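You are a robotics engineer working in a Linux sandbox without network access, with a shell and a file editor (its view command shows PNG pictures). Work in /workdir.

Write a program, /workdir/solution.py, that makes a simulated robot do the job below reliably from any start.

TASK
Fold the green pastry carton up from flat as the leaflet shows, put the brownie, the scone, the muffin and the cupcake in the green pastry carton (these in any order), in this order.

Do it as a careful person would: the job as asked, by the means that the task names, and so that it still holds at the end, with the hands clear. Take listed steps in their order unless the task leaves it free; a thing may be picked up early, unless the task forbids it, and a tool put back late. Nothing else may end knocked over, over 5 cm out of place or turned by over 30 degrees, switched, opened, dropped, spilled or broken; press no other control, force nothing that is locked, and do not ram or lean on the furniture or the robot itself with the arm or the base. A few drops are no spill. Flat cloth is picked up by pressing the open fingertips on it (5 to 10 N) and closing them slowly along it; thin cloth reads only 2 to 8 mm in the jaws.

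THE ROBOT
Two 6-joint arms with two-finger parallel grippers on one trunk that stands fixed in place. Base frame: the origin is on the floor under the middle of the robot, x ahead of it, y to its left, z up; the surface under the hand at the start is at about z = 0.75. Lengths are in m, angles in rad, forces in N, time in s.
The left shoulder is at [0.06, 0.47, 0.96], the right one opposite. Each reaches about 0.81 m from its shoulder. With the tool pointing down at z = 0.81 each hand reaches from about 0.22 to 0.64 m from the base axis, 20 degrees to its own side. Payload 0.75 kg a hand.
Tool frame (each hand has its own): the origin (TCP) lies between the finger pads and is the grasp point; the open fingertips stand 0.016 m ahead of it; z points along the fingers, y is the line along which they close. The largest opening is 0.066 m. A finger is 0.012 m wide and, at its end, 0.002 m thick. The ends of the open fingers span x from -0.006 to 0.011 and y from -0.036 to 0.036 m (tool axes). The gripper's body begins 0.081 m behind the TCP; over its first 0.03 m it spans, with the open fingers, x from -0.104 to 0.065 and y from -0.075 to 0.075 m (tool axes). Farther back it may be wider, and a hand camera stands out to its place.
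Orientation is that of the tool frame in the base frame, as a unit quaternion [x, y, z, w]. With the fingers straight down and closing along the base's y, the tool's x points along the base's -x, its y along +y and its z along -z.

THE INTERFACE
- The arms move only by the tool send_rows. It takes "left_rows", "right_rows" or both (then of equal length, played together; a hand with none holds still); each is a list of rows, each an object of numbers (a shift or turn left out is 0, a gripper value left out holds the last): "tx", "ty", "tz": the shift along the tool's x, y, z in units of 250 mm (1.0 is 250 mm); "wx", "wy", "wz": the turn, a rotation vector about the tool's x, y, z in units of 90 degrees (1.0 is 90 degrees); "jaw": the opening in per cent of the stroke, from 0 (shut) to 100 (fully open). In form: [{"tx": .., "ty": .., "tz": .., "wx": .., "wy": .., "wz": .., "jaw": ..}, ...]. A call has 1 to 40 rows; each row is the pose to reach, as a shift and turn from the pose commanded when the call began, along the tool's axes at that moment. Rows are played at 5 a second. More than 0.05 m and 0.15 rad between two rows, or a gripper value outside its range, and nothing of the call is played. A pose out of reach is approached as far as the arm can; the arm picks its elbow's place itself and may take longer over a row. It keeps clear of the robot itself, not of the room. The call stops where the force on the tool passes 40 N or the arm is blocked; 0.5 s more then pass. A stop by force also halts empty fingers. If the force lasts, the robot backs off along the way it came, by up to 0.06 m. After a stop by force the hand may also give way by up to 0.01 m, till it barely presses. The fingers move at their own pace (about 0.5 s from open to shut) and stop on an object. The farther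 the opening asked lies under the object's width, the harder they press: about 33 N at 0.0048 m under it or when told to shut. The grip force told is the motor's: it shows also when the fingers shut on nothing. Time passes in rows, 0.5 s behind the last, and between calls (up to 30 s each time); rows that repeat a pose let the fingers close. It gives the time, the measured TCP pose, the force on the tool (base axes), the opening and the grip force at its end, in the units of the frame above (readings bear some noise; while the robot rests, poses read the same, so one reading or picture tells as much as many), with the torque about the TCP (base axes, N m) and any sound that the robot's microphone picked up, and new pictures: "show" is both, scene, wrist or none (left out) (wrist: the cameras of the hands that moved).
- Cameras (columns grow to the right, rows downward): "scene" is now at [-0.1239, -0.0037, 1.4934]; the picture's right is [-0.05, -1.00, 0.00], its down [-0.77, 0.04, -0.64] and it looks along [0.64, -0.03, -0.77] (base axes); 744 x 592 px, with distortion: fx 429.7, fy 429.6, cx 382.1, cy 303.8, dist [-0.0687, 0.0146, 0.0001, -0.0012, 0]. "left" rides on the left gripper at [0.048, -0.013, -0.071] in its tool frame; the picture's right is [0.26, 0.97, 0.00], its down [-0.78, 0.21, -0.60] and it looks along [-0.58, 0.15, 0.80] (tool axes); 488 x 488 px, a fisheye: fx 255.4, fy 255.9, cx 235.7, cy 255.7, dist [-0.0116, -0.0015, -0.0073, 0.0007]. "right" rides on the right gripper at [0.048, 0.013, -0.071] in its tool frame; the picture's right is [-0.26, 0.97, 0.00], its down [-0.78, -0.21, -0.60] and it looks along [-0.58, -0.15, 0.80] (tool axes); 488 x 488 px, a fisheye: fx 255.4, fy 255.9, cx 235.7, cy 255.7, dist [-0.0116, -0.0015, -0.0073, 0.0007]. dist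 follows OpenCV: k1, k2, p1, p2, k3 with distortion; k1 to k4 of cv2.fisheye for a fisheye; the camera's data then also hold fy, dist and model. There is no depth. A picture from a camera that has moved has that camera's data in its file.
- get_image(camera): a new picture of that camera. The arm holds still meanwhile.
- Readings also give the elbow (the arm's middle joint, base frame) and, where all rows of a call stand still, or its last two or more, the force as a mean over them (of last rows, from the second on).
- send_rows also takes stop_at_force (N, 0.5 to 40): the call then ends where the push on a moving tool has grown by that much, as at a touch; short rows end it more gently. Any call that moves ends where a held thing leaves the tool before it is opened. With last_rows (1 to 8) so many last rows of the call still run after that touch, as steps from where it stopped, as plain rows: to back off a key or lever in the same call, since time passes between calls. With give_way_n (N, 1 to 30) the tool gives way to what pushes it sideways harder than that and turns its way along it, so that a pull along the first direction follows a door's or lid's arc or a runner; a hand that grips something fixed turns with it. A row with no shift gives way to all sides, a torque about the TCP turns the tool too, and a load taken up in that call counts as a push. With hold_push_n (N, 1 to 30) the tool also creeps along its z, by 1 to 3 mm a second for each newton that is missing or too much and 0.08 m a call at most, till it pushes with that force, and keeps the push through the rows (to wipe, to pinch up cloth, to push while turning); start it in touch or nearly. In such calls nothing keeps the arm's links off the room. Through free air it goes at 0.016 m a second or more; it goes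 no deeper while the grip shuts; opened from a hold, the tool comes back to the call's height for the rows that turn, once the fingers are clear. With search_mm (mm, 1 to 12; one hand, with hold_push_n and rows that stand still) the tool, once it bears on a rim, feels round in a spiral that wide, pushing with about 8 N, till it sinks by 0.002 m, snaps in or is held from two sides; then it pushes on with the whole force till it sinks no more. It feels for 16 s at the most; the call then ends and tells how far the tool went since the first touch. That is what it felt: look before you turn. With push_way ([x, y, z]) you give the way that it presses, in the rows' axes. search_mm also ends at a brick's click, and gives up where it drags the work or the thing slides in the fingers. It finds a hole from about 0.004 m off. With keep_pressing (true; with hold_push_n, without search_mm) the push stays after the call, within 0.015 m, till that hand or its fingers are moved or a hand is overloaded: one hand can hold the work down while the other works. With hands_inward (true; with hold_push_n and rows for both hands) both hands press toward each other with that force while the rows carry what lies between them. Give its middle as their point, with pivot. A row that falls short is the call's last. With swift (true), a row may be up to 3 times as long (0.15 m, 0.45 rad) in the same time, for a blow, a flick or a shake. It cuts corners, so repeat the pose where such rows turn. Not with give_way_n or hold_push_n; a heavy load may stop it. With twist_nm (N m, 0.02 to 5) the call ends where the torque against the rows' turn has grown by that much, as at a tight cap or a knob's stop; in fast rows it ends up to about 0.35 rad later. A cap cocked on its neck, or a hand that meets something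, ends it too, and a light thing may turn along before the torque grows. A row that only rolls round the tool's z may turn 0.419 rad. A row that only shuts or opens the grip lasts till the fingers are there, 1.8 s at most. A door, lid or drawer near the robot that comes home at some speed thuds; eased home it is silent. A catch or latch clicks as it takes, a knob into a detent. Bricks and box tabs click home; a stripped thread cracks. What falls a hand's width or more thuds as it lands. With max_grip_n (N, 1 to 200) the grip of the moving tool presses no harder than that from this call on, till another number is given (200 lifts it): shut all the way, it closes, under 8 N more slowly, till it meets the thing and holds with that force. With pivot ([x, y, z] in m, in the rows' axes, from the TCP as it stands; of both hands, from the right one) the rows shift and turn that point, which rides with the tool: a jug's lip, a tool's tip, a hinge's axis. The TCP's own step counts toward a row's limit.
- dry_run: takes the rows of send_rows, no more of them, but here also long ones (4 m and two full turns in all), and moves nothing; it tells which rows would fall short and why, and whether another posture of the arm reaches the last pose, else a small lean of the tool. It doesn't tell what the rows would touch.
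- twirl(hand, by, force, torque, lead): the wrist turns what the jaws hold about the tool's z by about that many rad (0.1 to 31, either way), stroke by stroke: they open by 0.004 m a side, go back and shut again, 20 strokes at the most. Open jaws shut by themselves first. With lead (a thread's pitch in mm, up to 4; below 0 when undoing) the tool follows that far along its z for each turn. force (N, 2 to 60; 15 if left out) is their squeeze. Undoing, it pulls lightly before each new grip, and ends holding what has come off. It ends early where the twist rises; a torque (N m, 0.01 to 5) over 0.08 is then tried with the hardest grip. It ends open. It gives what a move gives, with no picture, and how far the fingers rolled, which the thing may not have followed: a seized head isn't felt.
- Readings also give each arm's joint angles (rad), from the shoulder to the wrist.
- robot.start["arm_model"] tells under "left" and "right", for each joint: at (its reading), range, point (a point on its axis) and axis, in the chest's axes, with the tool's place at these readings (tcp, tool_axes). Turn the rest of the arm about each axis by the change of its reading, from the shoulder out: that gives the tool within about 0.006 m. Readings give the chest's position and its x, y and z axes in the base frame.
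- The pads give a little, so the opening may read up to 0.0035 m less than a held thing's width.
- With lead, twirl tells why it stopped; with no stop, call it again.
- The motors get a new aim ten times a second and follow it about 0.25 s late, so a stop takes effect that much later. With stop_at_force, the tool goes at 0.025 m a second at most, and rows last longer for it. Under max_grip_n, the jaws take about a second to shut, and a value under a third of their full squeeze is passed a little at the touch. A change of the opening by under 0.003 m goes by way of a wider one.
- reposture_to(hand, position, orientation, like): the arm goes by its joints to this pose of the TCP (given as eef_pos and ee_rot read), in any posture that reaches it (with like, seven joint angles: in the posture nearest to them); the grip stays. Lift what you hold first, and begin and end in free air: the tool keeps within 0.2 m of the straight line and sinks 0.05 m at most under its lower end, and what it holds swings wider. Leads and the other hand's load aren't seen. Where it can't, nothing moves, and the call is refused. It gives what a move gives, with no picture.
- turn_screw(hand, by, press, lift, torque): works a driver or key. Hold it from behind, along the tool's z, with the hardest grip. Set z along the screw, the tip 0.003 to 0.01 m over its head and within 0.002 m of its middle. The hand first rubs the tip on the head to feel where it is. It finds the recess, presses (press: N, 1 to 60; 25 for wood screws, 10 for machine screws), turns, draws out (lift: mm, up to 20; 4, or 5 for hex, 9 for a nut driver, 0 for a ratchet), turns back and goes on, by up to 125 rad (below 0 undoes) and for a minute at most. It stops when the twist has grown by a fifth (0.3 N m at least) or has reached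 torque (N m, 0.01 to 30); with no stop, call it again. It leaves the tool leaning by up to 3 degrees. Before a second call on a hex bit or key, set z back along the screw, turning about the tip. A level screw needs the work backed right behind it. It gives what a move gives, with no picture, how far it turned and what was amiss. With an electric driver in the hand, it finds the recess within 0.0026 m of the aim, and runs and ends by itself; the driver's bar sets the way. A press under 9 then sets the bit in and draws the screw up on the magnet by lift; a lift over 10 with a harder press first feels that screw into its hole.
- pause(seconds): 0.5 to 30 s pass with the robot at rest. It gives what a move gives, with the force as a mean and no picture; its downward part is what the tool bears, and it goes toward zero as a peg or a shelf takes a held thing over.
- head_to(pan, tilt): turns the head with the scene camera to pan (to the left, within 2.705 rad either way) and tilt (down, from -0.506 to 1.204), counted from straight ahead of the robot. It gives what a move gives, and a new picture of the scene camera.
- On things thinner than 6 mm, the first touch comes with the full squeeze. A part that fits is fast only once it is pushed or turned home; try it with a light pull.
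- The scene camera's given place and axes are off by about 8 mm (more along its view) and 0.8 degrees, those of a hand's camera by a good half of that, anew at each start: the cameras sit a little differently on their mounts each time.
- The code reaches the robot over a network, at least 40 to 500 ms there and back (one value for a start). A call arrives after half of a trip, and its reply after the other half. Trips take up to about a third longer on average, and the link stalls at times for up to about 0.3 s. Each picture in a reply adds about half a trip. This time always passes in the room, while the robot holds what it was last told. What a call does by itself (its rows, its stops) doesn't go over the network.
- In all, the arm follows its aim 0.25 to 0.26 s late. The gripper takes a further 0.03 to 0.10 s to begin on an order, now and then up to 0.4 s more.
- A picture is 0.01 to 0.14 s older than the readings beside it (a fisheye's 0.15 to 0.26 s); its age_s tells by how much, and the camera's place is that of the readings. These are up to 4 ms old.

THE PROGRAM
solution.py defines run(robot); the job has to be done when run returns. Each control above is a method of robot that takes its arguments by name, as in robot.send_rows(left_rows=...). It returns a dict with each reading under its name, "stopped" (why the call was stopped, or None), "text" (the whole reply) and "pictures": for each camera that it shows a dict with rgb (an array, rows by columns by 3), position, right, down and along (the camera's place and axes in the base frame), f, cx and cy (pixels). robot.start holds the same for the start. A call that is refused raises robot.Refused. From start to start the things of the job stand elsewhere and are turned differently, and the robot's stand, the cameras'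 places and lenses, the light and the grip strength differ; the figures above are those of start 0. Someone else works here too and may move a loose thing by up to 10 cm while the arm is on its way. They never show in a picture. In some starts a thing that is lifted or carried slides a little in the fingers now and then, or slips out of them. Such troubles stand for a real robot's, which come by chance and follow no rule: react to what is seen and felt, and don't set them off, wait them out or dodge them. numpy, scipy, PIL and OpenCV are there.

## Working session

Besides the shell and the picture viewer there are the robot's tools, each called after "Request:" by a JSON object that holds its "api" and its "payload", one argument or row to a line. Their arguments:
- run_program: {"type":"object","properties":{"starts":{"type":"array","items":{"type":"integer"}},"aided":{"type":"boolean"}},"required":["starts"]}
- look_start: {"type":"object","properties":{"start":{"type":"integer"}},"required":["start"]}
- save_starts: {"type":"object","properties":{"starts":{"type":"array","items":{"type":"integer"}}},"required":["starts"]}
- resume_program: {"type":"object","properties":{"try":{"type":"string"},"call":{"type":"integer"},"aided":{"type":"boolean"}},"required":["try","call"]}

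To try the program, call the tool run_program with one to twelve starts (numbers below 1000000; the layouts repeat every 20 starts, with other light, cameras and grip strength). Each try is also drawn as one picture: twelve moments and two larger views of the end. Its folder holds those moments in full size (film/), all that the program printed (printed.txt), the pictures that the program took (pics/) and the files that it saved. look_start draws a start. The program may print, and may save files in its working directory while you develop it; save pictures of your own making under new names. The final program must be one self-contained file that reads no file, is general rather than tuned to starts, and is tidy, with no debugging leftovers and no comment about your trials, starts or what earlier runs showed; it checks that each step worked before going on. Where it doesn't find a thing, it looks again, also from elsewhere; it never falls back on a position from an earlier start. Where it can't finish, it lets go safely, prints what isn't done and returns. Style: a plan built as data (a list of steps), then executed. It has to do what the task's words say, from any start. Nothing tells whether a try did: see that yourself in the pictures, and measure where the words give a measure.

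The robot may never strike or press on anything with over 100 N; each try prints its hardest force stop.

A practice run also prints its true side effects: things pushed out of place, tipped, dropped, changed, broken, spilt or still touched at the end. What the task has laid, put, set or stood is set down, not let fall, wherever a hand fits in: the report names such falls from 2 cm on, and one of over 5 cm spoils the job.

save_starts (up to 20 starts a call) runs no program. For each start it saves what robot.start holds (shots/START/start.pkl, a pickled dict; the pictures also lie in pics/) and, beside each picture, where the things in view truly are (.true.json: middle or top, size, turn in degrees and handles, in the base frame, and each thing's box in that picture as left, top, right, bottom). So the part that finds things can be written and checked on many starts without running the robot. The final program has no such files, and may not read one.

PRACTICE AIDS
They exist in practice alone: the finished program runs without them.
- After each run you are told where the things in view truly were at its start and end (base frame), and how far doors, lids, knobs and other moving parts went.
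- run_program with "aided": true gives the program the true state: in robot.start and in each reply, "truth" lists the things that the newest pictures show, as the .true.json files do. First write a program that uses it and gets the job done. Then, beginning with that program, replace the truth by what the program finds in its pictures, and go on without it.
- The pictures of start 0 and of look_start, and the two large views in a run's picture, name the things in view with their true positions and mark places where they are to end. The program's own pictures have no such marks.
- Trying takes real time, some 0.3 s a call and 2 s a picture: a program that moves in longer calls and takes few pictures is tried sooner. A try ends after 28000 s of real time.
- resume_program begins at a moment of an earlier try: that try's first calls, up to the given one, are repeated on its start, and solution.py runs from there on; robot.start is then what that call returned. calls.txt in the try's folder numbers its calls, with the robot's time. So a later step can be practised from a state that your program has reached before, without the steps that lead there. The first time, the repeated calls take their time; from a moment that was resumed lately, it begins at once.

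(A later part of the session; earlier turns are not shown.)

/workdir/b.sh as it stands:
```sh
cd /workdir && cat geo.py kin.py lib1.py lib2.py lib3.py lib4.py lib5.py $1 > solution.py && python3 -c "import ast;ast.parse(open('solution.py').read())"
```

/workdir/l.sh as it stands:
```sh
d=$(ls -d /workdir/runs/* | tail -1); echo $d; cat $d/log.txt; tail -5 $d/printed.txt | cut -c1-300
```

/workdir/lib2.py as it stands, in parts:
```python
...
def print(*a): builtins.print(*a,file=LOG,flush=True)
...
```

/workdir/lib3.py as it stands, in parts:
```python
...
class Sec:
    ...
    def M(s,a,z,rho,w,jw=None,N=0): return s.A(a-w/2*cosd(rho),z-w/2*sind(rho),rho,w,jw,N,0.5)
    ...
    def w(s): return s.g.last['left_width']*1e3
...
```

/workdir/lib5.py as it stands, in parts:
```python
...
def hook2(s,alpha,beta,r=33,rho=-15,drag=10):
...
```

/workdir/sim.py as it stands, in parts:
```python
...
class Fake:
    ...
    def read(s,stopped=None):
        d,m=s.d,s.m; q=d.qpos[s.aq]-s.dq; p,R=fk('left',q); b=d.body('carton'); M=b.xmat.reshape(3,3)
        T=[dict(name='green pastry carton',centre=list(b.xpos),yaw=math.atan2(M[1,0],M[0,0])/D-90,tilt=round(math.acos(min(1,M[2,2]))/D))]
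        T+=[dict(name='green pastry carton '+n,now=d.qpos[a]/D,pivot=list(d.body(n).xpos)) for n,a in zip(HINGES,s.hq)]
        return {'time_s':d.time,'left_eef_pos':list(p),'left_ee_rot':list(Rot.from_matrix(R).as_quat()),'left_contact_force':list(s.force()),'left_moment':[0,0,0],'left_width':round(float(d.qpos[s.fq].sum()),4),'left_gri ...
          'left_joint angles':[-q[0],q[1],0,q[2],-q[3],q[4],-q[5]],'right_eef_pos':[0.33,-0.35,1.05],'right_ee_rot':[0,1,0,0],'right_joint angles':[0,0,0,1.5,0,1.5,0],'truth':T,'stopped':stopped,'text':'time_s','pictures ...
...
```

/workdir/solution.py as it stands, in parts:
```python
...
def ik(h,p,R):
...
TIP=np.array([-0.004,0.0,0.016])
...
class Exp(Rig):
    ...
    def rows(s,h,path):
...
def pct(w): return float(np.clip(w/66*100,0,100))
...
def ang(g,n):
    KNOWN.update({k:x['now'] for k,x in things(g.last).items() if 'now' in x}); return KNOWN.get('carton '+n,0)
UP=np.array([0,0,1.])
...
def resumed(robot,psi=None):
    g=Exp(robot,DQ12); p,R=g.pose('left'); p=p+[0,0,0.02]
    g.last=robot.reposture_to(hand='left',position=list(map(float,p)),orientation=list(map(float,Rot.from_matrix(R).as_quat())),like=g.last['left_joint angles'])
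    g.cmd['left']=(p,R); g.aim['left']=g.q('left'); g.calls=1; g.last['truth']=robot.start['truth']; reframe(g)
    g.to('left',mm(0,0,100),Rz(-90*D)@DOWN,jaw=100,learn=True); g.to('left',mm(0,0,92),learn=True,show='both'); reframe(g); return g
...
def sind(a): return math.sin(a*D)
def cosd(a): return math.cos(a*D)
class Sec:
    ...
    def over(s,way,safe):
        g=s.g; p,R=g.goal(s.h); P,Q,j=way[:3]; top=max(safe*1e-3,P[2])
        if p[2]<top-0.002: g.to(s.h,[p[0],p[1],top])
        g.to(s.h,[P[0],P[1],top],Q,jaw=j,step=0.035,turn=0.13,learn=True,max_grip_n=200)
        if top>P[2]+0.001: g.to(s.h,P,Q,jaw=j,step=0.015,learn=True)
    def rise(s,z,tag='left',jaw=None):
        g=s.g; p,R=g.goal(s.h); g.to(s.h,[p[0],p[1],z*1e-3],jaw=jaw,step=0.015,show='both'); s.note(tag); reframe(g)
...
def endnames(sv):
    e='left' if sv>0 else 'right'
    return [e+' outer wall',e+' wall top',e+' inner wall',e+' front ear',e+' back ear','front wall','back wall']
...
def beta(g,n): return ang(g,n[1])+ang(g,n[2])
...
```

```bash
cd /workdir; python3 -c "
import json
t=json.load(open([__import__('glob').glob('shots/12/pics/*scene*.true.json')][0][0]))
for x in (t if isinstance(t,list) else t.get('things',t)): print(x)
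" | cut -c1-420; ls runs/036*; ls runs/036*/film; cat runs/036*/log.txt
```

```text
{'name': 'green pastry carton', 'centre': [0.384, 0.145, 0.751], 'size': [0.201, 0.122, 0.002], 'yaw': -85.0, 'tilt': 0, 'foot_top_z': [0.75, 0.752], 'box': [278, 279, 365, 326]}
{'name': 'brownie', 'centre': [0.436, -0.225, 0.767], 'size': [0.044, 0.044, 0.026], 'yaw': -79.0, 'tilt': 0, 'foot_top_z': [0.754, 0.78], 'box': [462, 272, 485, 294]}
{'name': 'green pastry carton inside', 'top': [0.388, 0.146, 0.752], 'size': [0.162, 0.096], 'yaw': -85.0}
{'name': 'scone', 'centre': [0.347, -0.241, 0.77], 'size': [0.045, 0.045, 0.032], 'yaw': -69.0, 'tilt': 0, 'foot_top_z': [0.754, 0.786], 'box': [475, 303, 495, 323]}
{'name': 'muffin', 'centre': [0.331, -0.153, 0.776], 'size': [0.045, 0.045, 0.045], 'yaw': -64.0, 'tilt': 0, 'foot_top_z': [0.754, 0.799], 'box': [440, 306, 460, 326]}
{'name': 'cupcake', 'centre': [0.419, -0.136, 0.78], 'size': [0.043, 0.042, 0.051], 'yaw': -74.0, 'tilt': 0, 'foot_top_z': [0.754, 0.805], 'box': [430, 276, 448, 296]}
{'name': 'green pastry carton front wall', 'centre': [0.303, 0.138, 0.751], 'moves': 'turns', 'axis': [-0.09, 1.0, 0.0], 'pivot': [0.324, 0.14, 0.751], 'now': 0.0, 'shut_open': [90.0, 0.0], 'box': [278, 320, 365, 343]}
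{'name': 'steel platter', 'centre': [0.383, -0.189, 0.755], 'size': [0.19, 0.19, 0.01], 'yaw': -79.0, 'tilt': 0, 'foot_top_z': [0.75, 0.76], 'box': [415, 268, 510, 343]}
{'name': 'green pastry carton right front ear', 'centre': [0.316, 0.014, 0.751], 'handles': [[0.322, -0.008, 0.751]], 'moves': 'turns', 'axis': [-1.0, -0.09, 0.0], 'pivot': [0.311, 0.04, 0.751], 'now': 0.0, 'shut_open': [90.0, 0.0], 'box': [364, 319, 389, 335]}
{'name': 'green pastry carton right outer wall', 'centre': [0.396, 0.024, 0.751], 'moves': 'turns', 'axis': [-1.0, -0.09, 0.0], 'pivot': [0.394, 0.045, 0.751], 'now': 0.0, 'shut_open': [90.0, 0.0], 'box': [362, 278, 383, 321]}
{'name': 'green pastry carton right wall top', 'centre': [0.398, 0.001, 0.751], 'moves': 'turns', 'axis': [-1.0, -0.09, 0.0], 'pivot': [0.398, 0.003, 0.751], 'now': 0.0, 'shut_open': [90.0, 0.0], 'box': [378, 279, 385, 318]}
{'name': 'green pastry carton back wall', 'centre': [0.466, 0.153, 0.751], 'moves': 'turns', 'axis': [0.09, -1.0, 0.0], 'pivot': [0.445, 0.151, 0.751], 'now': -0.0, 'shut_open': [90.0, 0.0], 'box': [282, 267, 361, 285]}
{'name': 'green pastry carton right inner wall', 'centre': [0.4, -0.022, 0.751], 'handles': [[0.401, -0.035, 0.751]], 'moves': 'turns', 'axis': [-1.0, -0.09, 0.0], 'pivot': [0.398, -0.001, 0.751], 'now': 0.0, 'shut_open': [90.0, 0.0], 'box': [380, 278, 402, 318]}
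{'name': 'green pastry carton right back ear', 'centre': [0.476, 0.029, 0.751], 'handles': [[0.474, 0.006, 0.751]], 'moves': 'turns', 'axis': [-1.0, -0.09, 0.0], 'pivot': [0.476, 0.055, 0.751], 'now': 0.0, 'shut_open': [90.0, 0.0], 'box': [360, 267, 383, 279]}
{'name': 'green pastry carton left front ear', 'centre': [0.292, 0.262, 0.751], 'handles': [[0.294, 0.285, 0.751]], 'moves': 'turns', 'axis': [1.0, 0.09, 0.0], 'pivot': [0.293, 0.236, 0.751], 'now': 0.0, 'shut_open': [90.0, 0.0], 'box': [253, 327, 279, 342]}
{'name': 'green pastry carton left outer wall', 'centre': [0.373, 0.267, 0.751], 'moves': 'turns', 'axis': [1.0, 0.09, 0.0], 'pivot': [0.375, 0.246, 0.751], 'now': 0.0, 'shut_open': [90.0, 0.0], 'box': [259, 284, 281, 328]}
calls.txt
film
film.png
log.txt
pics
printed.txt
solution.py
00_120s.png
01_145s.png
02_173s.png
03_215s.png
04_253s.png
05_298s.png
06_354s.png
07_416s.png
08_491s.png
09_608s.png
10_649s.png
11_690s.png
  down   #6 [56/10/108/87/85/88/86] A -7,43 t1 r-15 w61.7 g1 F-5,3,4 c-1,-0,1 y0
  lev    #7 [64/10/108/88/86/88/86] A -15,42 t2 r-15 w40.6 g0 F-7,5,3 c-1,-1,1 y0
      aim [-17.  43.]
  lev    #8 [75/10/108/88/88/88/86] A -22,39 t3 r-15 w40.6 g0 F-6,4,3 c-1,-2,1 y0
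      aim [-25.  41.]
  lev    #9 [82/10/108/89/89/88/86] A -29,36 t2 r-15 w36.6 g0 F-6,5,3 c-1,-1,1 y0
      aim [-32.  38.]
  lev    #10 [85/11/112/89/89/88/86] A -31,32 t2 r-14 w33.5 g0 F-5,5,2 c-1,-1,1 y0
      aim [-34.  33.]
  lev    #11 [85/11/116/89/89/88/86] A -33,27 t1 r-14 w33.8 g1 F-6,6,4 c-1,-2,1 y0
      aim [-34.  29.]
  lev    #12 [87/12/128/89/89/88/86] A -30,23 t1 r-15 w24.8 g2 F-2,1,4 c-1,-6,1 y-1
      aim [-32.  24.]
  sq     #13 [90/15/135/90/90/88/86] A -26,18 t3 r-11 w19.8 g0 F-6,5,4 c-2,-7,1 y-1
  sq     #14 [91/30/135/90/90/88/86] A -19,16 t2 r-7 w11.8 g5 F-7,5,5 c-1,-7,1 y0
  sq     #15 [91/49/129/90/90/88/86] A -13,14 t2 r-2 w5.9 g12 F-6,5,3 c-2,-8,6 y0
  sq     #16 [91/52/127/90/90/88/86] A -12,14 t2 r0 w5.3 g21 F-7,5,4 c-2,-7,2 y0
  up     #17 [90/39/130/90/90/88/86] A -16,28 t2 r0 w10.9 g0 F0,0,-5 c-2,-4,8 y-1
G 7
  grip   #18 [91/50/127/90/90/88/86] A -14,29 t0 r0 w6.5 g5 F-1,1,0 c-1,-6,12 y-1
  push   #19 [91/53/126/90/90/88/86] A -13,25 t2 r0 w5.6 g7 F-2,0,2 c-2,-7,11 y-1
  push   #20 [91/54/126/90/90/88/86] A -13,21 t2 r0 w5.6 g7 F1,-2,4 c-3,-6,5 y-1
  push   #21 [91/54/125/90/90/88/86] A -12,17 t4 r0 w5.6 g8 F1,-2,4 c-4,-5,1 y-1
  push   #22 [91/54/125/90/90/88/86] A -11,16 t4 r0 w5.6 g7 F-1,0,9 c-4,-5,1 y-1
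  ease   #23 [91/55/125/90/90/88/86] A -10,16 t4 r1 w5.6 g7 F-5,4,2 c-5,-5,1 y-1
  up     #24 [90/43/125/90/90/88/86] A -15,27 t1 r0 w11.2 g1 F-2,1,-6 c-2,-3,8 y-1
G 11
  grip   #25 [91/54/126/90/90/88/86] A -13,28 t-0 r0 w5.6 g11 F2,-1,0 c0,-8,14 y-1
  push   #26 [91/54/126/90/90/88/86] A -11,23 t3 r0 w5.6 g11 F1,-1,3 c-3,-6,9 y-1
  push   #27 [91/54/126/90/90/88/86] A -10,18 t5 r1 w5.6 g11 F1,-2,4 c-6,-4,2 y-1
  push   #28 [91/54/125/90/90/88/86] A -10,16 t6 r1 w5.6 g11 F0,-2,11 c-6,-4,1 y-1
  push   #29 [91/55/125/90/90/88/86] A -10,16 t5 r1 w5.6 g11 F0,-0,17 c-6,-4,1 y-1
  ease   #30 [91/55/124/90/90/88/86] A -10,16 t5 r1 w5.6 g11 F-4,3,3 c-6,-4,1 y-1
  up     #31 [91/43/129/90/90/88/86] A -14,28 t1 r0 w9.0 g2 F-2,-0,-5 c-2,-5,7 y-1
G 15
  grip   #32 [91/53/126/90/90/88/86] A -13,28 t0 r0 w5.3 g12 F0,-0,-0 c0,-7,14 y-1
  push   #33 [91/53/126/90/90/88/86] A -10,21 t5 r1 w5.3 g13 F1,-1,3 c-6,-4,5 y0
  push   #34 [91/54/126/90/90/88/86] A -9,17 t6 r1 w5.3 g13 F-0,1,10 c-7,-3,1 y-1
  push   #35 [91/55/125/90/90/88/86] A -9,16 t6 r1 w5.6 g13 F0,-0,18 c-7,-3,1 y-1
  push   #36 [91/55/124/90/90/88/86] A -9,13 t7 r1 w5.9 g14 F0,1,21 c-7,-3,1 y-1
  ease   #37 [91/55/124/90/90/88/86] A -9,13 t7 r1 w5.6 g13 F-1,0,0 c-7,-3,1 y-1
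  grip   #38 [91/55/124/90/90/88/86] A -9,13 t6 r1 w5.3 g21 F-2,2,-0 c-7,-4,1 y-1
  roll   #39 [91/55/125/90/90/88/86] A -10,14 t3 r-4 w5.3 g21 F7,-7,0 c-4,-5,9 y-1
  roll   #40 [91/54/125/90/90/88/86] A -9,14 t3 r-9 w5.3 g21 F8,-5,0 c-4,-4,17 y-1
  roll   #41 [91/54/125/90/90/88/86] A -10,14 t3 r-14 w5.3 g22 F7,-4,-0 c-5,-5,26 y-1
  roll   #42 [91/54/125/90/90/88/86] A -10,16 t5 r1 w5.3 g21 F-6,6,3 c-6,-4,3 y-1
  let    #43 [90/45/128/90/90/88/86] A -13,16 t2 r0 w9.0 g2 F-4,4,0 c-4,-4,1 y-1
  let    #44 [88/38/115/89/89/88/86] A -18,16 t2 r1 w20.1 g0 F0,0,-0 c-3,1,1 y-1
  left   #45 [57/30/77/87/?/88/86] A -19,85 t1 r0 w19.8 g0 F-1,1,-5 c-2,6,1 y-1
calls 45
```

View /workdir/runs/036_start12/film.png

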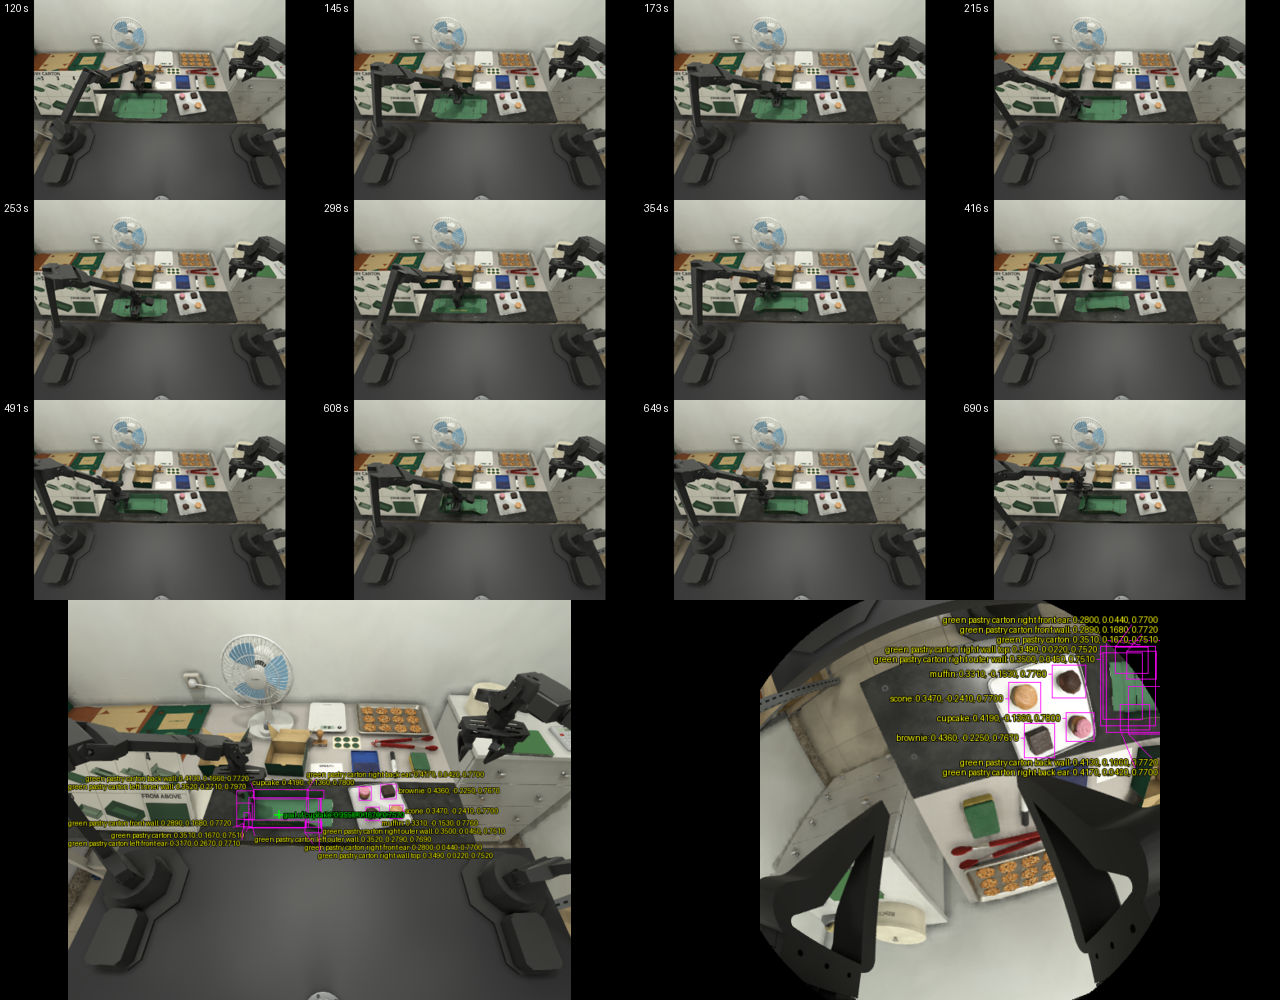

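```bash
cd /workdir; ls runs/036*/pics | head -30; ls start0 start0/pics; ls v
```

```text
325_left.json
325_left.png
325_scene.json
325_scene.png
328_left.json
328_left.png
328_scene.json
328_scene.png
372_left.json
372_left.png
372_scene.json
372_scene.png
start0:
pics

start0/pics:
000_left.json
000_left.png
000_right.json
000_right.png
000_scene.json
000_scene.png
a.png
b.png
log.txt
m0.png
m1.png
```

```bash
cd /workdir
cat > lib6.py <<'E'
def oblique(sv,side,B,da,dz,pitch,w,flip,N=0,share=1):
    """B tip at (t,a,z) of an end wall; A lies da inward, dz lower and the rest of w along the wall"""
    C=lambda x: np.array([side*x[0],sv*x[1],x[2]],float)
    d=C([-math.sqrt(w*w-da*da-dz*dz),da,dz])/w
    e0=np.cross(UP,d); e0/=np.linalg.norm(e0); e0*=np.sign(e0[1]*sv); n0=np.cross(d,e0); n0*=np.sign(n0[2])
    e=e0*cosd(pitch)+n0*sind(pitch); n=n0*cosd(pitch)-e0*sind(pitch)
    x=-e*flip; R=np.array([x,np.cross(-n,x),-n]).T; b=C(B)+[0,sv*100.8,0]
    return (b-d*w/2)*1e-3,R,pct(w-2),[0,0,-N],(b-d*w*(1-share))*1e-3
def close_end(g,sv,side=1,flip=1,r=33,w=54,drag=8):
    n=endnames(sv); s=Sec(g,(0,sv*100.8),90*sv,n); alpha,b=ang(g,n[0]),beta(g,n); tB=-18
    K=lambda a: 46.8*np.array([cosd(a+1),sind(a+1)])+[0,0.75]
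    tip=lambda a,phi: K(a)+r*np.array([-cosd(phi),-sind(phi)])+0.75*np.array([-sind(phi),cosd(phi)])
    def atA(A,da,dz,p,N=0): return oblique(sv,side,(tB,A[0]+da,A[1]+dz),da,dz,p,w,flip,N,0)
    phi0=alpha+b-180; A0=tip(alpha,phi0)+[4,0]
    s.over(atA(A0+[2,8],30,10,0),90); rows=[]
    for k in np.linspace(0,1,7): rows.append(atA(tip(alpha+2*k,phi0*(1-k)-4*k)+[4*(1-k),0],30,10+2*k,0,k))
    s.run(rows,'down')
    for a,phi in ((65,2),(72,9),(78,16),(83,22)):
        A=tip(max(a,alpha),phi); sh=drag*min(1,(a-58)/22); s.run([atA(A-[sh,0],30,12,5,3)]*2,'lev')
    B=tip(83,22)+[30-drag,12]; print('B',B.round(1))
    def atB(da,dz,p,N,k,down=0): return oblique(sv,side,(tB,B[0]-10*k,B[1]-down),da,dz,p,w,flip,N,1)
    s.run([atB(30,12,5,N,0,1) for N in (5,8,8)],'land')
    for k,(da,dz,p,N) in enumerate(((26,17,11,9),(21,20,16,10),(15,22,20,11),(9,23,23,12),(4,23,25,12),(0,23,25,13),(-4,23,25,14))):
        s.run([atB(da,dz,p,N,min(1,(k+1)/5),1+0.5*k)]*2,'turn')
    for N in (17,20): s.run([atB(-4,23,25,N,1,4)]*2,'press',show='both' if N==20 else 'none')
    s.run([atB(4,23,25,5,1,3),atB(12,22,25,0,1,-2),atB(14,22,25,0,1,-10)],'let'); s.rise(85)
E
sed -i 's/lib5.py/lib5.py lib6.py/' b.sh
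cat > e7.py <<'E'
def run(robot):
    g=resumed(robot); close_end(g,1)
    print('calls',g.calls)
E
sh b.sh e7.py; python3 - <<'E'
exec(open('/workdir/solution.py').read())
for da,dz,p in ((30,10,0),(30,12,5),(15,22,20),(-4,23,25)):
    P,R,j,F,x=oblique(1,1,(-18,0,46),da,dz,p,54,1)
    q=ik('left',np.array([.355,.16,.75])+P-R@TIP,R); print(P*1e3,R.round(2),np.linalg.det(R),q); builtins.print((P*1e3).round(),R.round(2).tolist(),q.round(2))
E
```

```text
[ 4. 86. 41.] [[-0.57, -0.81, -0.15], [-0.82, 0.56, 0.1], [-0.0, 0.19, -0.98]] [-0.65  0.47  1.83 -0.01  1.04 -1.61]
[ 4. 86. 40.] [[-0.58, -0.8, -0.13], [-0.81, 0.56, 0.2], [-0.08, 0.22, -0.97]] [-0.69  0.5   1.79  0.08  1.09 -1.69]
[ 5. 93. 35.] [[-0.42, -0.87, -0.26], [-0.85, 0.28, 0.44], [-0.31, 0.41, -0.86]] [-0.73  0.69  1.54  0.16  1.43 -1.98]
[  6. 103.  34.] [[-0.11, -0.9, -0.42], [-0.92, -0.07, 0.39], [-0.38, 0.43, -0.82]] [-0.65  0.75  1.45  0.06  1.54 -2.22]
```

Request:
{"api": "resume_program", "payload": {
  "try": "runs/035_start12",
  "call": 274,
  "aided": true
}}

```text
start 12: the program ran to its end; ended at 650 s after 22 calls; force stops 0; side effects: none; picture: runs/037_start12/film.png
truly, at the start (base frame, m): green pastry carton middle [0.384, 0.145, 0.751], turned -85.0 degrees; brownie middle [0.436, -0.225, 0.767], turned -79.0 degrees; green pastry carton inside top [0.388, 0.146, 0.752], turned -85.0 degrees; scone middle [0.347, -0.241, 0.77], turned -69.0 degrees; muffin middle [0.331, -0.153, 0.776], turned -64.0 degrees; cupcake middle [0.419, -0.136, 0.78], turned -74.0 degrees; green pastry carton front wall middle [0.303, 0.138, 0.751], turned to 0.0 degrees (shut 90.0, open 0.0); steel platter middle [0.383, -0.189, 0.755], turned -79.0 degrees; green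 pastry carton right front ear middle [0.316, 0.014, 0.751], turned to 0.0 degrees (shut 90.0, open 0.0); green pastry carton right outer wall middle [0.396, 0.024, 0.751], turned to 0.0 degrees (shut 90.0, open 0.0); green pastry carton right wall top middle [0.398, 0.001, 0.751], turned to 0.0 degrees (shut 90.0, open 0.0); green pastry carton back wall middle [0.466, 0.153, 0.751], turned to -0.0 degrees (shut 90.0, open 0.0); green pastry carton right inner wall middle [0.4, -0.022, 0.751], turned to 0.0 degrees (shut 90.0, open 0.0); green pastry carton right back ear middle [0.476, 0.029, 0.751], turned to 0.0 degrees (shut 90.0, open 0.0); green pastry carton left front ear middle [0.292, 0.262, 0.751], turned to 0.0 degrees (shut 90.0, open 0.0); green pastry carton left outer wall middle [0.373, 0.267, 0.751], turned to 0.0 degrees (shut 90.0, open 0.0)
truly, at the end (base frame, m): green pastry carton middle [0.368, 0.178, 0.751], turned -82.0 degrees; brownie middle [0.436, -0.225, 0.767], turned -79.0 degrees; green pastry carton inside top [0.372, 0.179, 0.752], turned -82.0 degrees; scone middle [0.347, -0.241, 0.77], turned -69.0 degrees; muffin middle [0.331, -0.153, 0.776], turned -64.0 degrees; cupcake middle [0.419, -0.136, 0.78], turned -74.0 degrees; green pastry carton left inner wall middle [0.352, 0.289, 0.805], turned to 71.0 degrees (shut 90.0, open 0.0); green pastry carton left wall top middle [0.35, 0.302, 0.788], turned to 6.1 degrees (shut 90.0, open 0.0); green pastry carton left back ear middle [0.391, 0.284, 0.774], turned to 82.8 degrees (shut 90.0, open 0.0); green pastry carton left front ear middle [0.319, 0.272, 0.771], turned to 87.4 degrees (shut 90.0, open 0.0); green pastry carton left outer wall middle [0.352, 0.289, 0.769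], turned to 56.5 degrees (shut 90.0, open 0.0); green pastry carton front wall middle [0.307, 0.169, 0.772], turned to 88.2 degrees (shut 90.0, open 0.0); green pastry carton back wall middle [0.431, 0.187, 0.772], turned to 82.1 degrees (shut 90.0, open 0.0); green pastry carton right outer wall middle [0.385, 0.057, 0.751], turned to 0.1 degrees (shut 90.0, open 0.0); green pastry carton right front ear middle [0.316, 0.046, 0.77], turned to -18.3 degrees (shut 90.0, open 0.0); green pastry carton right back ear middle [0.453, 0.065, 0.77], turned to -10.5 degrees (shut 90.0, open 0.0)
truly, parts that move: green pastry carton front wall turns from 90 (shut) to 0 (open) degrees: 0 at the start, 0 to 88.4 on the way, 88.2 at the end; green pastry carton right front ear turns from 90 (shut) to 0 (open) degrees: 0 at the start, -18.3 to 0 on the way, -18.3 at the end; green pastry carton right outer wall turns from 90 (shut) to 0 (open) degrees: 0 at the start, 0 to 0.2 on the way, 0.1 at the end; green pastry carton right wall top turns from 90 (shut) to 0 (open) degrees: 0 at the start, 0 to 0.3 on the way, 0.3 at the end; green pastry carton back wall turns from 90 (shut) to 0 (open) degrees: -0 at the start, -0 to 86 on the way, 82.1 at the end; green pastry carton right inner wall turns from 90 (shut) to 0 (open) degrees: 0 at the start, -0.1 to 0 on the way, -0.1 at the end; green pastry carton right back ear turns from 90 (shut) to 0 (open) degrees: 0 at the start, -10.5 to 0 on the way, -10.5 at the end; green pastry carton left front ear turns from 90 (shut) to 0 (open) degrees: 0 at the start, 0 to 90 on the way, 87.4 at the end
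```

```bash
sh /workdir/l.sh
```

```text
/workdir/runs/037_start12
  down   #6 [58/10/108/87/89/88/85] A -18,46 t-2 r7 w51.5 g0 F-6,6,4 c-1,-0,1 y0
  lev    #7 [68/10/108/88/87/88/86] A -25,43 t-1 r12 w51.5 g0 F-7,6,3 c-2,-0,1 y0
  lev    #8 [76/10/107/88/88/88/86] A -32,40 t-1 r12 w51.5 g0 F-6,6,3 c-2,-1,1 y0
  lev    #9 [83/10/107/89/89/88/86] A -38,37 t-2 r12 w51.5 g0 F-7,7,2 c-2,-1,1 y0
  lev    #10 [87/10/105/89/89/88/86] A -42,36 t-2 r12 w51.8 g1 F-6,7,3 c-2,-1,1 y0
B [-4.  47.6]
  land   #11 [91/12/104/90/90/88/86] A -45,35 t-1 r11 w52.1 g2 F-6,6,11 c-2,-1,1 y0
  turn   #12 [84/12/118/89/89/88/86] A -45,25 t-2 r18 w51.5 g1 F-6,7,5 c-2,-1,1 y0
  turn   #13 [84/12/119/89/89/88/86] A -45,19 t-2 r23 w51.5 g0 F-7,8,4 c-2,-1,1 y0
  turn   #14 [85/12/120/89/89/88/86] A -44,14 t-2 r26 w51.5 g0 F-9,7,4 c-2,-0,1 y0
  turn   #15 [82/10/116/89/88/88/86] A -42,11 t-2 r27 w51.8 g0 F-9,7,5 c-1,5,1 y1
  turn   #16 [82/11/114/89/88/88/85] A -42,11 t-4 r27 w51.2 g0 F-9,7,5 c3,6,1 y2
  turn   #17 [82/11/115/89/88/88/85] A -40,10 t-6 r26 w51.2 g0 F-7,4,6 c10,8,1 y6
  turn   #18 [83/11/116/89/88/88/84] A -39,11 t-7 r24 w51.2 g0 F-9,6,6 c17,11,1 y9
  press  #19 [85/11/116/89/89/88/84] A -39,9 t-8 r24 w50.8 g0 F-7,2,7 c17,11,1 y9
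  press  #20 [88/12/119/?/?/88/82] A -40,7 t-9 r24 w50.8 g0 F-5,1,8 c18,12,1 y9
  let    #21 [61/6/79/?/?/88/82] A -40,30 t-4 r32 w51.5 g0 F8,-8,-4 c15,17,1 y8
  left   #22 [56/6/71/87/83/88/82] A -41,67 t-4 r32 w51.5 g0 F-1,1,-6 c15,17,1 y8
calls 22
```

```bash
cd /workdir; python3 - <<'E'
s=open('lib6.py').read()
s=s[:s.index('def close_end')]+'''def close_end(g,sv,side=1,flip=1,r=33,w=58,drag=8,da0=35):
    n=endnames(sv); s=Sec(g,(0,sv*100.8),90*sv,n); alpha,b=ang(g,n[0]),beta(g,n); tB=-18
    K=lambda a: 46.8*np.array([cosd(a+1),sind(a+1)])+[0,0.75]
    tip=lambda a,phi: K(a)+r*np.array([-cosd(phi),-sind(phi)])+0.75*np.array([-sind(phi),cosd(phi)])
    def atA(A,da,dz,p,N=0): return oblique(sv,side,(tB,A[0]+da,A[1]+dz),da,dz,p,w,flip,N,0)
    def where():
        p,R=g.tip('left'); y=R[:,1]*np.sign(R[0,1])*-side; x=p*1e3+y*s.w()/2; print('        B',np.round([x[0]*side,x[1]*sv-100.8,x[2]],1))
    phi0=alpha+b-180; A0=tip(alpha,phi0)+[4,0]
    s.over(atA(A0+[2,8],da0,12,0),90); rows=[]
    for k in np.linspace(0,1,7): rows.append(atA(tip(alpha+2*k,phi0*(1-k)-4*k)+[4*(1-k),0],da0,12+2*k,0,k))
    s.run(rows,'down')
    for a,phi in ((65,2),(72,9),(78,16),(83,24)):
        A=tip(max(a,alpha),phi); sh=drag*min(1,(a-58)/22); s.run([atA(A-[sh,0],da0,14,3,3)]*2,'lev')
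    B=tip(83,24)+[da0-drag,14]; print('B',B.round(1)); where()
    def atB(da,dz,p,N,inw,down=0): return oblique(sv,side,(tB,B[0]-inw,B[1]-down),da,dz,p,w,flip,N,1)
    s.run([atB(da0,14,3,N,0,1) for N in (5,8,8)],'land'); where()
    for da,dz,p,N,inw,down in ((31,18,3,12,0,1),(27,21,4,14,1,2),(21,23,6,15,2,2.5),(15,24,10,15,3,3),(10,24,15,15,4,4),(6,24,20,15,4.5,4.5),(2,24,23,15,5,5),(-2,24,23,15,5,5)):
        s.run([atB(da,dz,p,N,inw,down)]*2,'turn'); where()
    for N in (18,21): s.run([atB(-2,24,23,N,5,5)]*2,'press',show='both' if N==21 else 'none'); where()
    s.run([atB(4,24,23,5,5,3),atB(12,23,23,0,5,-2),atB(14,23,23,0,5,-10)],'let'); s.rise(85)
'''
open('lib6.py','w').write(s)
E
sh b.sh e7.py
```

```text
(no output)
```

Request:
{"api": "resume_program", "payload": {
  "try": "runs/035_start12",
  "call": 274,
  "aided": true
}}

```text
start 12: the program ran to its end; ended at 652 s after 23 calls; force stops 0; side effects: none; picture: runs/038_start12/film.png
truly, at the start (base frame, m): green pastry carton middle [0.384, 0.145, 0.751], turned -85.0 degrees; brownie middle [0.436, -0.225, 0.767], turned -79.0 degrees; green pastry carton inside top [0.388, 0.146, 0.752], turned -85.0 degrees; scone middle [0.347, -0.241, 0.77], turned -69.0 degrees; muffin middle [0.331, -0.153, 0.776], turned -64.0 degrees; cupcake middle [0.419, -0.136, 0.78], turned -74.0 degrees; green pastry carton front wall middle [0.303, 0.138, 0.751], turned to 0.0 degrees (shut 90.0, open 0.0); steel platter middle [0.383, -0.189, 0.755], turned -79.0 degrees; green pastry carton right front ear middle [0.316, 0.014, 0.751], turned to 0.0 degrees (shut 90.0, open 0.0); green pastry carton right outer wall middle [0.396, 0.024, 0.751], turned to 0.0 degrees (shut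 90.0, open 0.0); green pastry carton right wall top middle [0.398, 0.001, 0.751], turned to 0.0 degrees (shut 90.0, open 0.0); green pastry carton back wall middle [0.466, 0.153, 0.751], turned to -0.0 degrees (shut 90.0, open 0.0); green pastry carton right inner wall middle [0.4, -0.022, 0.751], turned to 0.0 degrees (shut 90.0, open 0.0); green pastry carton right back ear middle [0.476, 0.029, 0.751], turned to 0.0 degrees (shut 90.0, open 0.0); green pastry carton left front ear middle [0.292, 0.262, 0.751], turned to 0.0 degrees (shut 90.0, open 0.0); green pastry carton left outer wall middle [0.373, 0.267, 0.751], turned to 0.0 degrees (shut 90.0, open 0.0)
truly, at the end (base frame, m): green pastry carton middle [0.369, 0.187, 0.751], turned -87.0 degrees; brownie middle [0.436, -0.225, 0.767], turned -79.0 degrees; green pastry carton inside top [0.373, 0.187, 0.752], turned -87.0 degrees; scone middle [0.347, -0.241, 0.77], turned -69.0 degrees; muffin middle [0.331, -0.153, 0.776], turned -64.0 degrees; cupcake middle [0.419, -0.136, 0.78], turned -74.0 degrees; green pastry carton left inner wall middle [0.365, 0.289, 0.795], turned to 64.7 degrees (shut 90.0, open 0.0); green pastry carton left front ear middle [0.33, 0.285, 0.771], turned to 87.4 degrees (shut 90.0, open 0.0); green pastry carton left back ear middle [0.402, 0.29, 0.774], turned to 83.0 degrees (shut 90.0, open 0.0); green pastry carton left outer wall middle [0.364, 0.3, 0.769], turned to 56.8 degrees (shut 90.0, open 0.0); green pastry carton front wall middle [0.308, 0.184, 0.772], turned to 88.1 degrees (shut 90.0, open 0.0); green pastry carton back wall middle [0.433, 0.19, 0.772], turned to 82.4 degrees (shut 90.0, open 0.0); green pastry carton right outer wall middle [0.375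, 0.065, 0.751], turned to 0.0 degrees (shut 90.0, open 0.0); green pastry carton right front ear middle [0.305, 0.061, 0.77], turned to -18.3 degrees (shut 90.0, open 0.0); green pastry carton right back ear middle [0.443, 0.066, 0.77], turned to -10.5 degrees (shut 90.0, open 0.0); green pastry carton right wall top middle [0.376, 0.042, 0.751], turned to 0.3 degrees (shut 90.0, open 0.0)
truly, parts that move: green pastry carton front wall turns from 90 (shut) to 0 (open) degrees: 0 at the start, 0 to 88.4 on the way, 88.1 at the end; green pastry carton right front ear turns from 90 (shut) to 0 (open) degrees: 0 at the start, -18.3 to 0 on the way, -18.3 at the end; green pastry carton right outer wall turns from 90 (shut) to 0 (open) degrees: 0 at the start, 0 to 0.2 on the way, 0 at the end; green pastry carton right wall top turns from 90 (shut) to 0 (open) degrees: 0 at the start, 0 to 0.3 on the way, 0.3 at the end; green pastry carton back wall turns from 90 (shut) to 0 (open) degrees: -0 at the start, -0 to 86.1 on the way, 82.4 at the end; green pastry carton right inner wall turns from 90 (shut) to 0 (open) degrees: 0 at the start, -0.1 to 0 on the way, -0.1 at the end; green pastry carton right back ear turns from 90 (shut) to 0 (open) degrees: 0 at the start, -10.5 to 0 on the way, -10.5 at the end; green pastry carton left front ear turns from 90 (shut) to 0 (open) degrees: 0 at the start, 0 to 90.3 on the way, 87.4 at the end
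```

```bash
sh /workdir/l.sh
```

```text
/workdir/runs/038_start12
  down   #6 [59/10/108/87/88/88/85] A -17,46 t-2 r8 w55.5 g0 F-7,5,4 c-2,-0,1 y0
  lev    #7 [68/10/108/88/87/88/86] A -24,43 t-2 r11 w55.5 g0 F-6,7,2 c-2,-0,1 y0
  lev    #8 [77/10/107/89/88/88/86] A -31,41 t-2 r12 w55.5 g0 F-6,7,3 c-2,-0,1 y0
  lev    #9 [84/10/106/89/89/88/86] A -37,38 t-1 r12 w55.5 g0 F-7,7,2 c-2,-0,1 y0
  lev    #10 [90/10/106/90/90/88/86] A -41,35 t-2 r11 w55.8 g1 F-6,6,4 c-2,-0,1 y0
B [ 1.4 48.6]
        B [-19.6   3.1  47.3]
  land   #11 [91/14/101/90/90/88/86] A -43,35 t-2 r11 w56.7 g3 F-5,6,13 c-2,-1,1 y0
        B [-19.4   1.7  47. ]
  turn   #12 [91/21/103/90/90/88/86] A -42,32 t-3 r12 w57.3 g5 F-9,7,17 c-2,-1,1 y0
        B [-19.7   1.6  46.5]
  turn   #13 [91/72/72/90/90/88/86] A -42,27 t-3 r14 w57.0 g3 F-8,4,15 c-2,-1,1 y0
        B [-19.9  -1.3  43.9]
  turn   #14 [90/92/70/90/90/88/86] A -40,24 t-4 r15 w57.7 g5 F-10,6,18 c-2,-1,1 y0
        B [-20.6  -1.8  42.2]
  turn   #15 [90/97/65/90/90/88/86] A -37,22 t-5 r17 w58.3 g6 F-10,6,20 c-2,-1,1 y0
        B [-20.3  -1.   42.3]
  turn   #16 [91/94/67/90/90/88/86] A -35,21 t-6 r20 w59.2 g7 F-9,8,21 c-2,-1,1 y0
        B [-20.5  -1.9  43. ]
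  turn   #17 [87/62/78/89/89/88/83] A -34,8 t-6 r23 w55.5 g0 F-8,6,4 c6,18,1 y0
        B [-18.8  -5.4  29.5]
  turn   #18 [87/61/80/89/89/88/83] A -33,7 t-9 r24 w55.5 g0 F-9,8,4 c11,21,2 y1
        B [-16.9  -6.5  29.3]
  turn   #19 [87/59/81/89/89/88/83] A -29,6 t-10 r23 w55.5 g0 F-6,3,3 c17,26,1 y2
        B [-15.4  -4.4  28.3]
  press  #20 [87/59/81/89/89/88/83] A -29,6 t-11 r23 w54.9 g0 F-10,6,7 c17,26,1 y2
        B [-14.7  -4.8  27.6]
  press  #21 [?/59/82/?/?/88/82] A -29,6 t-11 r23 w54.2 g0 F-11,7,11 c17,25,1 y2
        B [-13.6  -5.   27.5]
  let    #22 [?/48/65/?/?/88/82] A -33,30 t-6 r29 w55.5 g0 F9,-8,-5 c16,26,1 y3
  left   #23 [57/?/65/87/83/88/82] A -34,69 t-6 r30 w55.5 g0 F0,1,-5 c16,26,1 y3
calls 23
```

```bash
cd /workdir; python3 - <<'E'
s=open('lib6.py').read()
i=s.index("    for da,dz,p,N,inw,down in")
s=s[:i]+'''    for da,dz,p,N,inw,down in ((32,18,5,13,0,1),(30,21,9,15,1,2),(30,21,14,15,2,3.5),(30,21,19,15,3,4.5),(30,21,23,15,3.5,5)):
        s.run([atB(da,dz,p,N,inw,down)]*2,'turn'); where()
    s.run([atB(30,21,19,5,3,3),atB(32,19,15,0,3,-2),atB(32,19,15,0,3,-10)],'let'); s.rise(85)
'''
open('lib6.py','w').write(s)
E
cat > e7.py <<'E'
def run(robot):
    g=resumed(robot); close_end(g,1); n=endnames(1); s=Sec(g,(0,100.8),90,n)
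    hook2(s,ang(g,n[0]),beta(g,n),drag=8); a,z,rho,w,t=s.where(); x=a+w/2
    s.run([s.M(x,z-k,0,w,0,N) for k,N in ((1,5),(2,10),(2,12),(2,12))],'press')
    s.run([s.M(x,z,0,w,0),s.M(x,z,0,16),s.M(x,z,0,16)],'let'); s.rise(85)
    print('calls',g.calls)
E
sh b.sh e7.py
```

```text
(no output)
```

Request:
{"api": "resume_program", "payload": {
  "try": "runs/035_start12",
  "call": 274,
  "aided": true
}}

```text
start 12: the program ran to its end; ended at 671 s after 31 calls; force stops 0; side effects: none; picture: runs/039_start12/film.png
truly, at the start (base frame, m): green pastry carton middle [0.384, 0.145, 0.751], turned -85.0 degrees; brownie middle [0.436, -0.225, 0.767], turned -79.0 degrees; green pastry carton inside top [0.388, 0.146, 0.752], turned -85.0 degrees; scone middle [0.347, -0.241, 0.77], turned -69.0 degrees; muffin middle [0.331, -0.153, 0.776], turned -64.0 degrees; cupcake middle [0.419, -0.136, 0.78], turned -74.0 degrees; green pastry carton front wall middle [0.303, 0.138, 0.751], turned to 0.0 degrees (shut 90.0, open 0.0); steel platter middle [0.383, -0.189, 0.755], turned -79.0 degrees; green pastry carton right front ear middle [0.316, 0.014, 0.751], turned to 0.0 degrees (shut 90.0, open 0.0); green pastry carton right outer wall middle [0.396, 0.024, 0.751], turned to 0.0 degrees (shut 90.0, open 0.0); green pastry carton right wall top middle [0.398, 0.001, 0.751], turned to 0.0 degrees (shut 90.0, open 0.0); green pastry carton back wall middle [0.466, 0.153, 0.751], turned to -0.0 degrees (shut 90.0, open 0.0); green pastry carton right inner wall middle [0.4, -0.022, 0.751], turned to 0.0 degrees (shut 90.0, open 0.0); green pastry carton right back ear middle [0.476, 0.029, 0.751], turned to 0.0 degrees (shut 90.0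, open 0.0); green pastry carton left front ear middle [0.292, 0.262, 0.751], turned to 0.0 degrees (shut 90.0, open 0.0); green pastry carton left outer wall middle [0.373, 0.267, 0.751], turned to 0.0 degrees (shut 90.0, open 0.0)
truly, at the end (base frame, m): green pastry carton middle [0.355, 0.136, 0.751], turned -89.0 degrees; brownie middle [0.436, -0.225, 0.767], turned -79.0 degrees; green pastry carton inside top [0.359, 0.136, 0.752], turned -89.0 degrees; scone middle [0.347, -0.241, 0.77], turned -69.0 degrees; muffin middle [0.331, -0.153, 0.776], turned -64.0 degrees; cupcake middle [0.419, -0.136, 0.78], turned -74.0 degrees; green pastry carton left inner wall middle [0.353, 0.246, 0.804], turned to 71.0 degrees (shut 90.0, open 0.0); green pastry carton left wall top middle [0.353, 0.261, 0.788], turned to 11.3 degrees (shut 90.0, open 0.0); green pastry carton left outer wall middle [0.353, 0.248, 0.769], turned to 56.4 degrees (shut 90.0, open 0.0); green pastry carton left front ear middle [0.318, 0.235, 0.771], turned to 87.4 degrees (shut 90.0, open 0.0); green pastry carton left back ear middle [0.39, 0.237, 0.772], turned to 85.3 degrees (shut 90.0, open 0.0); green pastry carton front wall middle [0.293, 0.135, 0.772], turned to 88.2 degrees (shut 90.0, open 0.0); green pastry carton back wall middle [0.417, 0.137, 0.772], turned to 86.0 degrees (shut 90.0, open 0.0); green pastry carton right outer wall middle [0.357, 0.014, 0.751], turned to 0.9 degrees (shut 90.0, open 0.0); green pastry carton right front ear middle [0.287, 0.011, 0.77], turned to -17.7 degrees (shut 90.0, open 0.0); green pastry carton right back ear middle [0.424, 0.012, 0.77], turned to -10.8 degrees (shut 90.0, open 0.0)
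truly, parts that move: green pastry carton front wall turns from 90 (shut) to 0 (open) degrees: 0 at the start, 0 to 88.4 on the way, 88.2 at the end; green pastry carton right front ear turns from 90 (shut) to 0 (open) degrees: 0 at the start, -18.3 to 0 on the way, -17.7 at the end; green pastry carton right outer wall turns from 90 (shut) to 0 (open) degrees: 0 at the start, 0 to 0.9 on the way, 0.9 at the end; green pastry carton right wall top turns from 90 (shut) to 0 (open) degrees: 0 at the start, 0 to 0.3 on the way, 0.3 at the end; green pastry carton back wall turns from 90 (shut) to 0 (open) degrees: -0 at the start, -0 to 92.4 on the way, 86 at the end; green pastry carton right inner wall turns from 90 (shut) to 0 (open) degrees: 0 at the start, 0 to 0 on the way, 0 at the end; green pastry carton right back ear turns from 90 (shut) to 0 (open) degrees: 0 at the start, -10.8 to 0 on the way, -10.8 at the end; green pastry carton left front ear turns from 90 (shut) to 0 (open) degrees: 0 at the start, 0 to 90.1 on the way, 87.4 at the end
```

```bash
sh /workdir/l.sh
```

```text
/workdir/runs/039_start12
  down   #6 [59/10/108/87/87/88/85] A -18,47 t-3 r9 w55.5 g0 F-8,5,3 c0,0,1 y0
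  lev    #7 [67/10/107/88/87/88/86] A -24,44 t-2 r11 w55.5 g0 F-7,7,2 c-1,-0,1 y0
  lev    #8 [76/10/107/88/88/88/85] A -32,41 t-2 r11 w55.5 g0 F-6,7,3 c-1,-0,1 y0
  lev    #9 [83/10/106/89/89/88/85] A -38,38 t-2 r11 w55.5 g0 F-7,7,3 c-1,-0,1 y0
  lev    #10 [88/10/106/89/89/88/85] A -41,35 t-2 r11 w55.5 g0 F-6,7,3 c-1,-0,1 y0
B [ 1.4 48.6]
        B [-19.2   3.5  47.3]
  land   #11 [91/12/102/90/90/88/85] A -44,36 t-3 r11 w56.4 g2 F-4,4,10 c-1,-0,1 y0
        B [-18.5   0.2  47.5]
  turn   #12 [91/19/101/90/90/88/85] A -44,31 t-3 r14 w57.3 g4 F-7,8,17 c-1,-0,1 y0
        B [-19.1   0.1  46.4]
  turn   #13 [90/91/71/90/90/88/85] A -46,24 t-3 r18 w56.7 g2 F-5,6,14 c-1,-1,1 y0
        B [-18.9  -4.2  42.7]
  turn   #14 [90/95/67/90/90/88/85] A -44,22 t-3 r21 w57.3 g4 F-5,8,17 c-1,-1,1 y0
        B [-19.2  -3.2  42.8]
  turn   #15 [90/96/66/90/90/88/85] A -45,21 t-4 r25 w57.7 g5 F-2,8,22 c-1,-1,1 y0
        B [-18.9  -4.1  42.9]
  turn   #16 [90/98/63/90/90/88/86] A -44,19 t-4 r28 w57.7 g4 F-3,9,23 c-1,-1,1 y0
        B [-19.1  -4.4  42.6]
  let    #17 [62/53/64/88/86/88/86] A -42,37 t-5 r24 w55.5 g0 F4,-4,-5 c-1,-0,1 y0
  left   #18 [57/?/64/87/85/88/86] A -41,72 t-4 r24 w55.5 g0 F-1,1,-4 c-1,-0,1 y0
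  down   #22 [58/?/65/87/87/88/86] A -9,43 t2 r-15 w61.7 g0 F-5,2,3 c1,-1,1 y0
  lev    #23 [64/?/69/87/114/88/87] A -14,41 t2 r-15 w40.3 g0 F-6,6,4 c1,-1,1 y-1
      aim [-17.  43.]
  lev    #24 [72/?/68/88/130/88/92] A -22,40 t2 r-15 w40.3 g0 F-6,7,6 c1,-3,1 y-1
      aim [-24.  41.]
  lev    #25 [72/?/66/88/130/88/92] A -27,40 t-1 r-15 w37.2 g0 F-7,8,14 c4,-8,1 y0
      aim [-30.  38.]
  lev    #26 [73/?/64/88/130/88/92] A -29,39 t-2 r-15 w33.2 g0 F-9,11,22 c5,-9,1 y0
      aim [-32.  33.]
  lev    #27 [74/?/63/88/130/88/92] A -33,39 t-4 r-16 w33.2 g0 F-10,10,27 c8,-12,1 y0
      aim [-32.  29.]
  lev    #28 [77/?/78/88/131/88/92] A -36,39 t-5 r-16 w30.1 g8 F-8,8,33 c8,-13,1 y0
      aim [-30.  24.]
  press  #29 [82/?/110/89/131/88/92] A -37,40 t-5 r-1 w28.2 g21 F-0,3,15 c8,-13,1 y0
  let    #30 [85/?/111/89/131/88/92] A -36,42 t-3 r-1 w25.1 g20 F2,0,-3 c7,-13,2 y0
  left   #31 [58/11/74/88/86/88/87] A -29,82 t2 r0 w16.1 g0 F1,-0,-6 c3,-25,1 y1
calls 31
```

```bash
cd /workdir
python3 - <<'E'
s=open('lib6.py').read()
i=s.index("    for da,dz,p,N,inw,down in")
s=s[:i]+'''    for da,dz,p,N,inw,down in ((31,18,3,7,0,0),(26,21,4,7,0.5,0.5),(20,23,6,7,1,1),(15,24,10,7,2,1.5),(11,24,14,7,3,2),(8,24,17,7,3.5,2),(5,24,17,7,3.5,2),(2,24,17,7,3.5,2)):
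        s.run([atB(da,dz,p,N,inw,down)]*2,'turn'); where()
        if da<10:
            s.run([atB(da,dz,p,k,inw+0.5,down+1.5) for k in (12,16,16)],'press'); where()
            if ang(g,n[1])>84 and ang(g,n[2])>84: break
    s.run([atB(da,dz,p,5,3.5,2),atB(da+6,dz,p,0,3.5,-2),atB(da+8,dz,p,0,3.5,-10)],'let'); s.rise(85)
'''
open('lib6.py','w').write(s)
E
cat > e7.py <<'E'
def run(robot):
    g=resumed(robot); close_end(g,1)
    print('calls',g.calls)
E
sh b.sh e7.py
```

```text
(no output)
```

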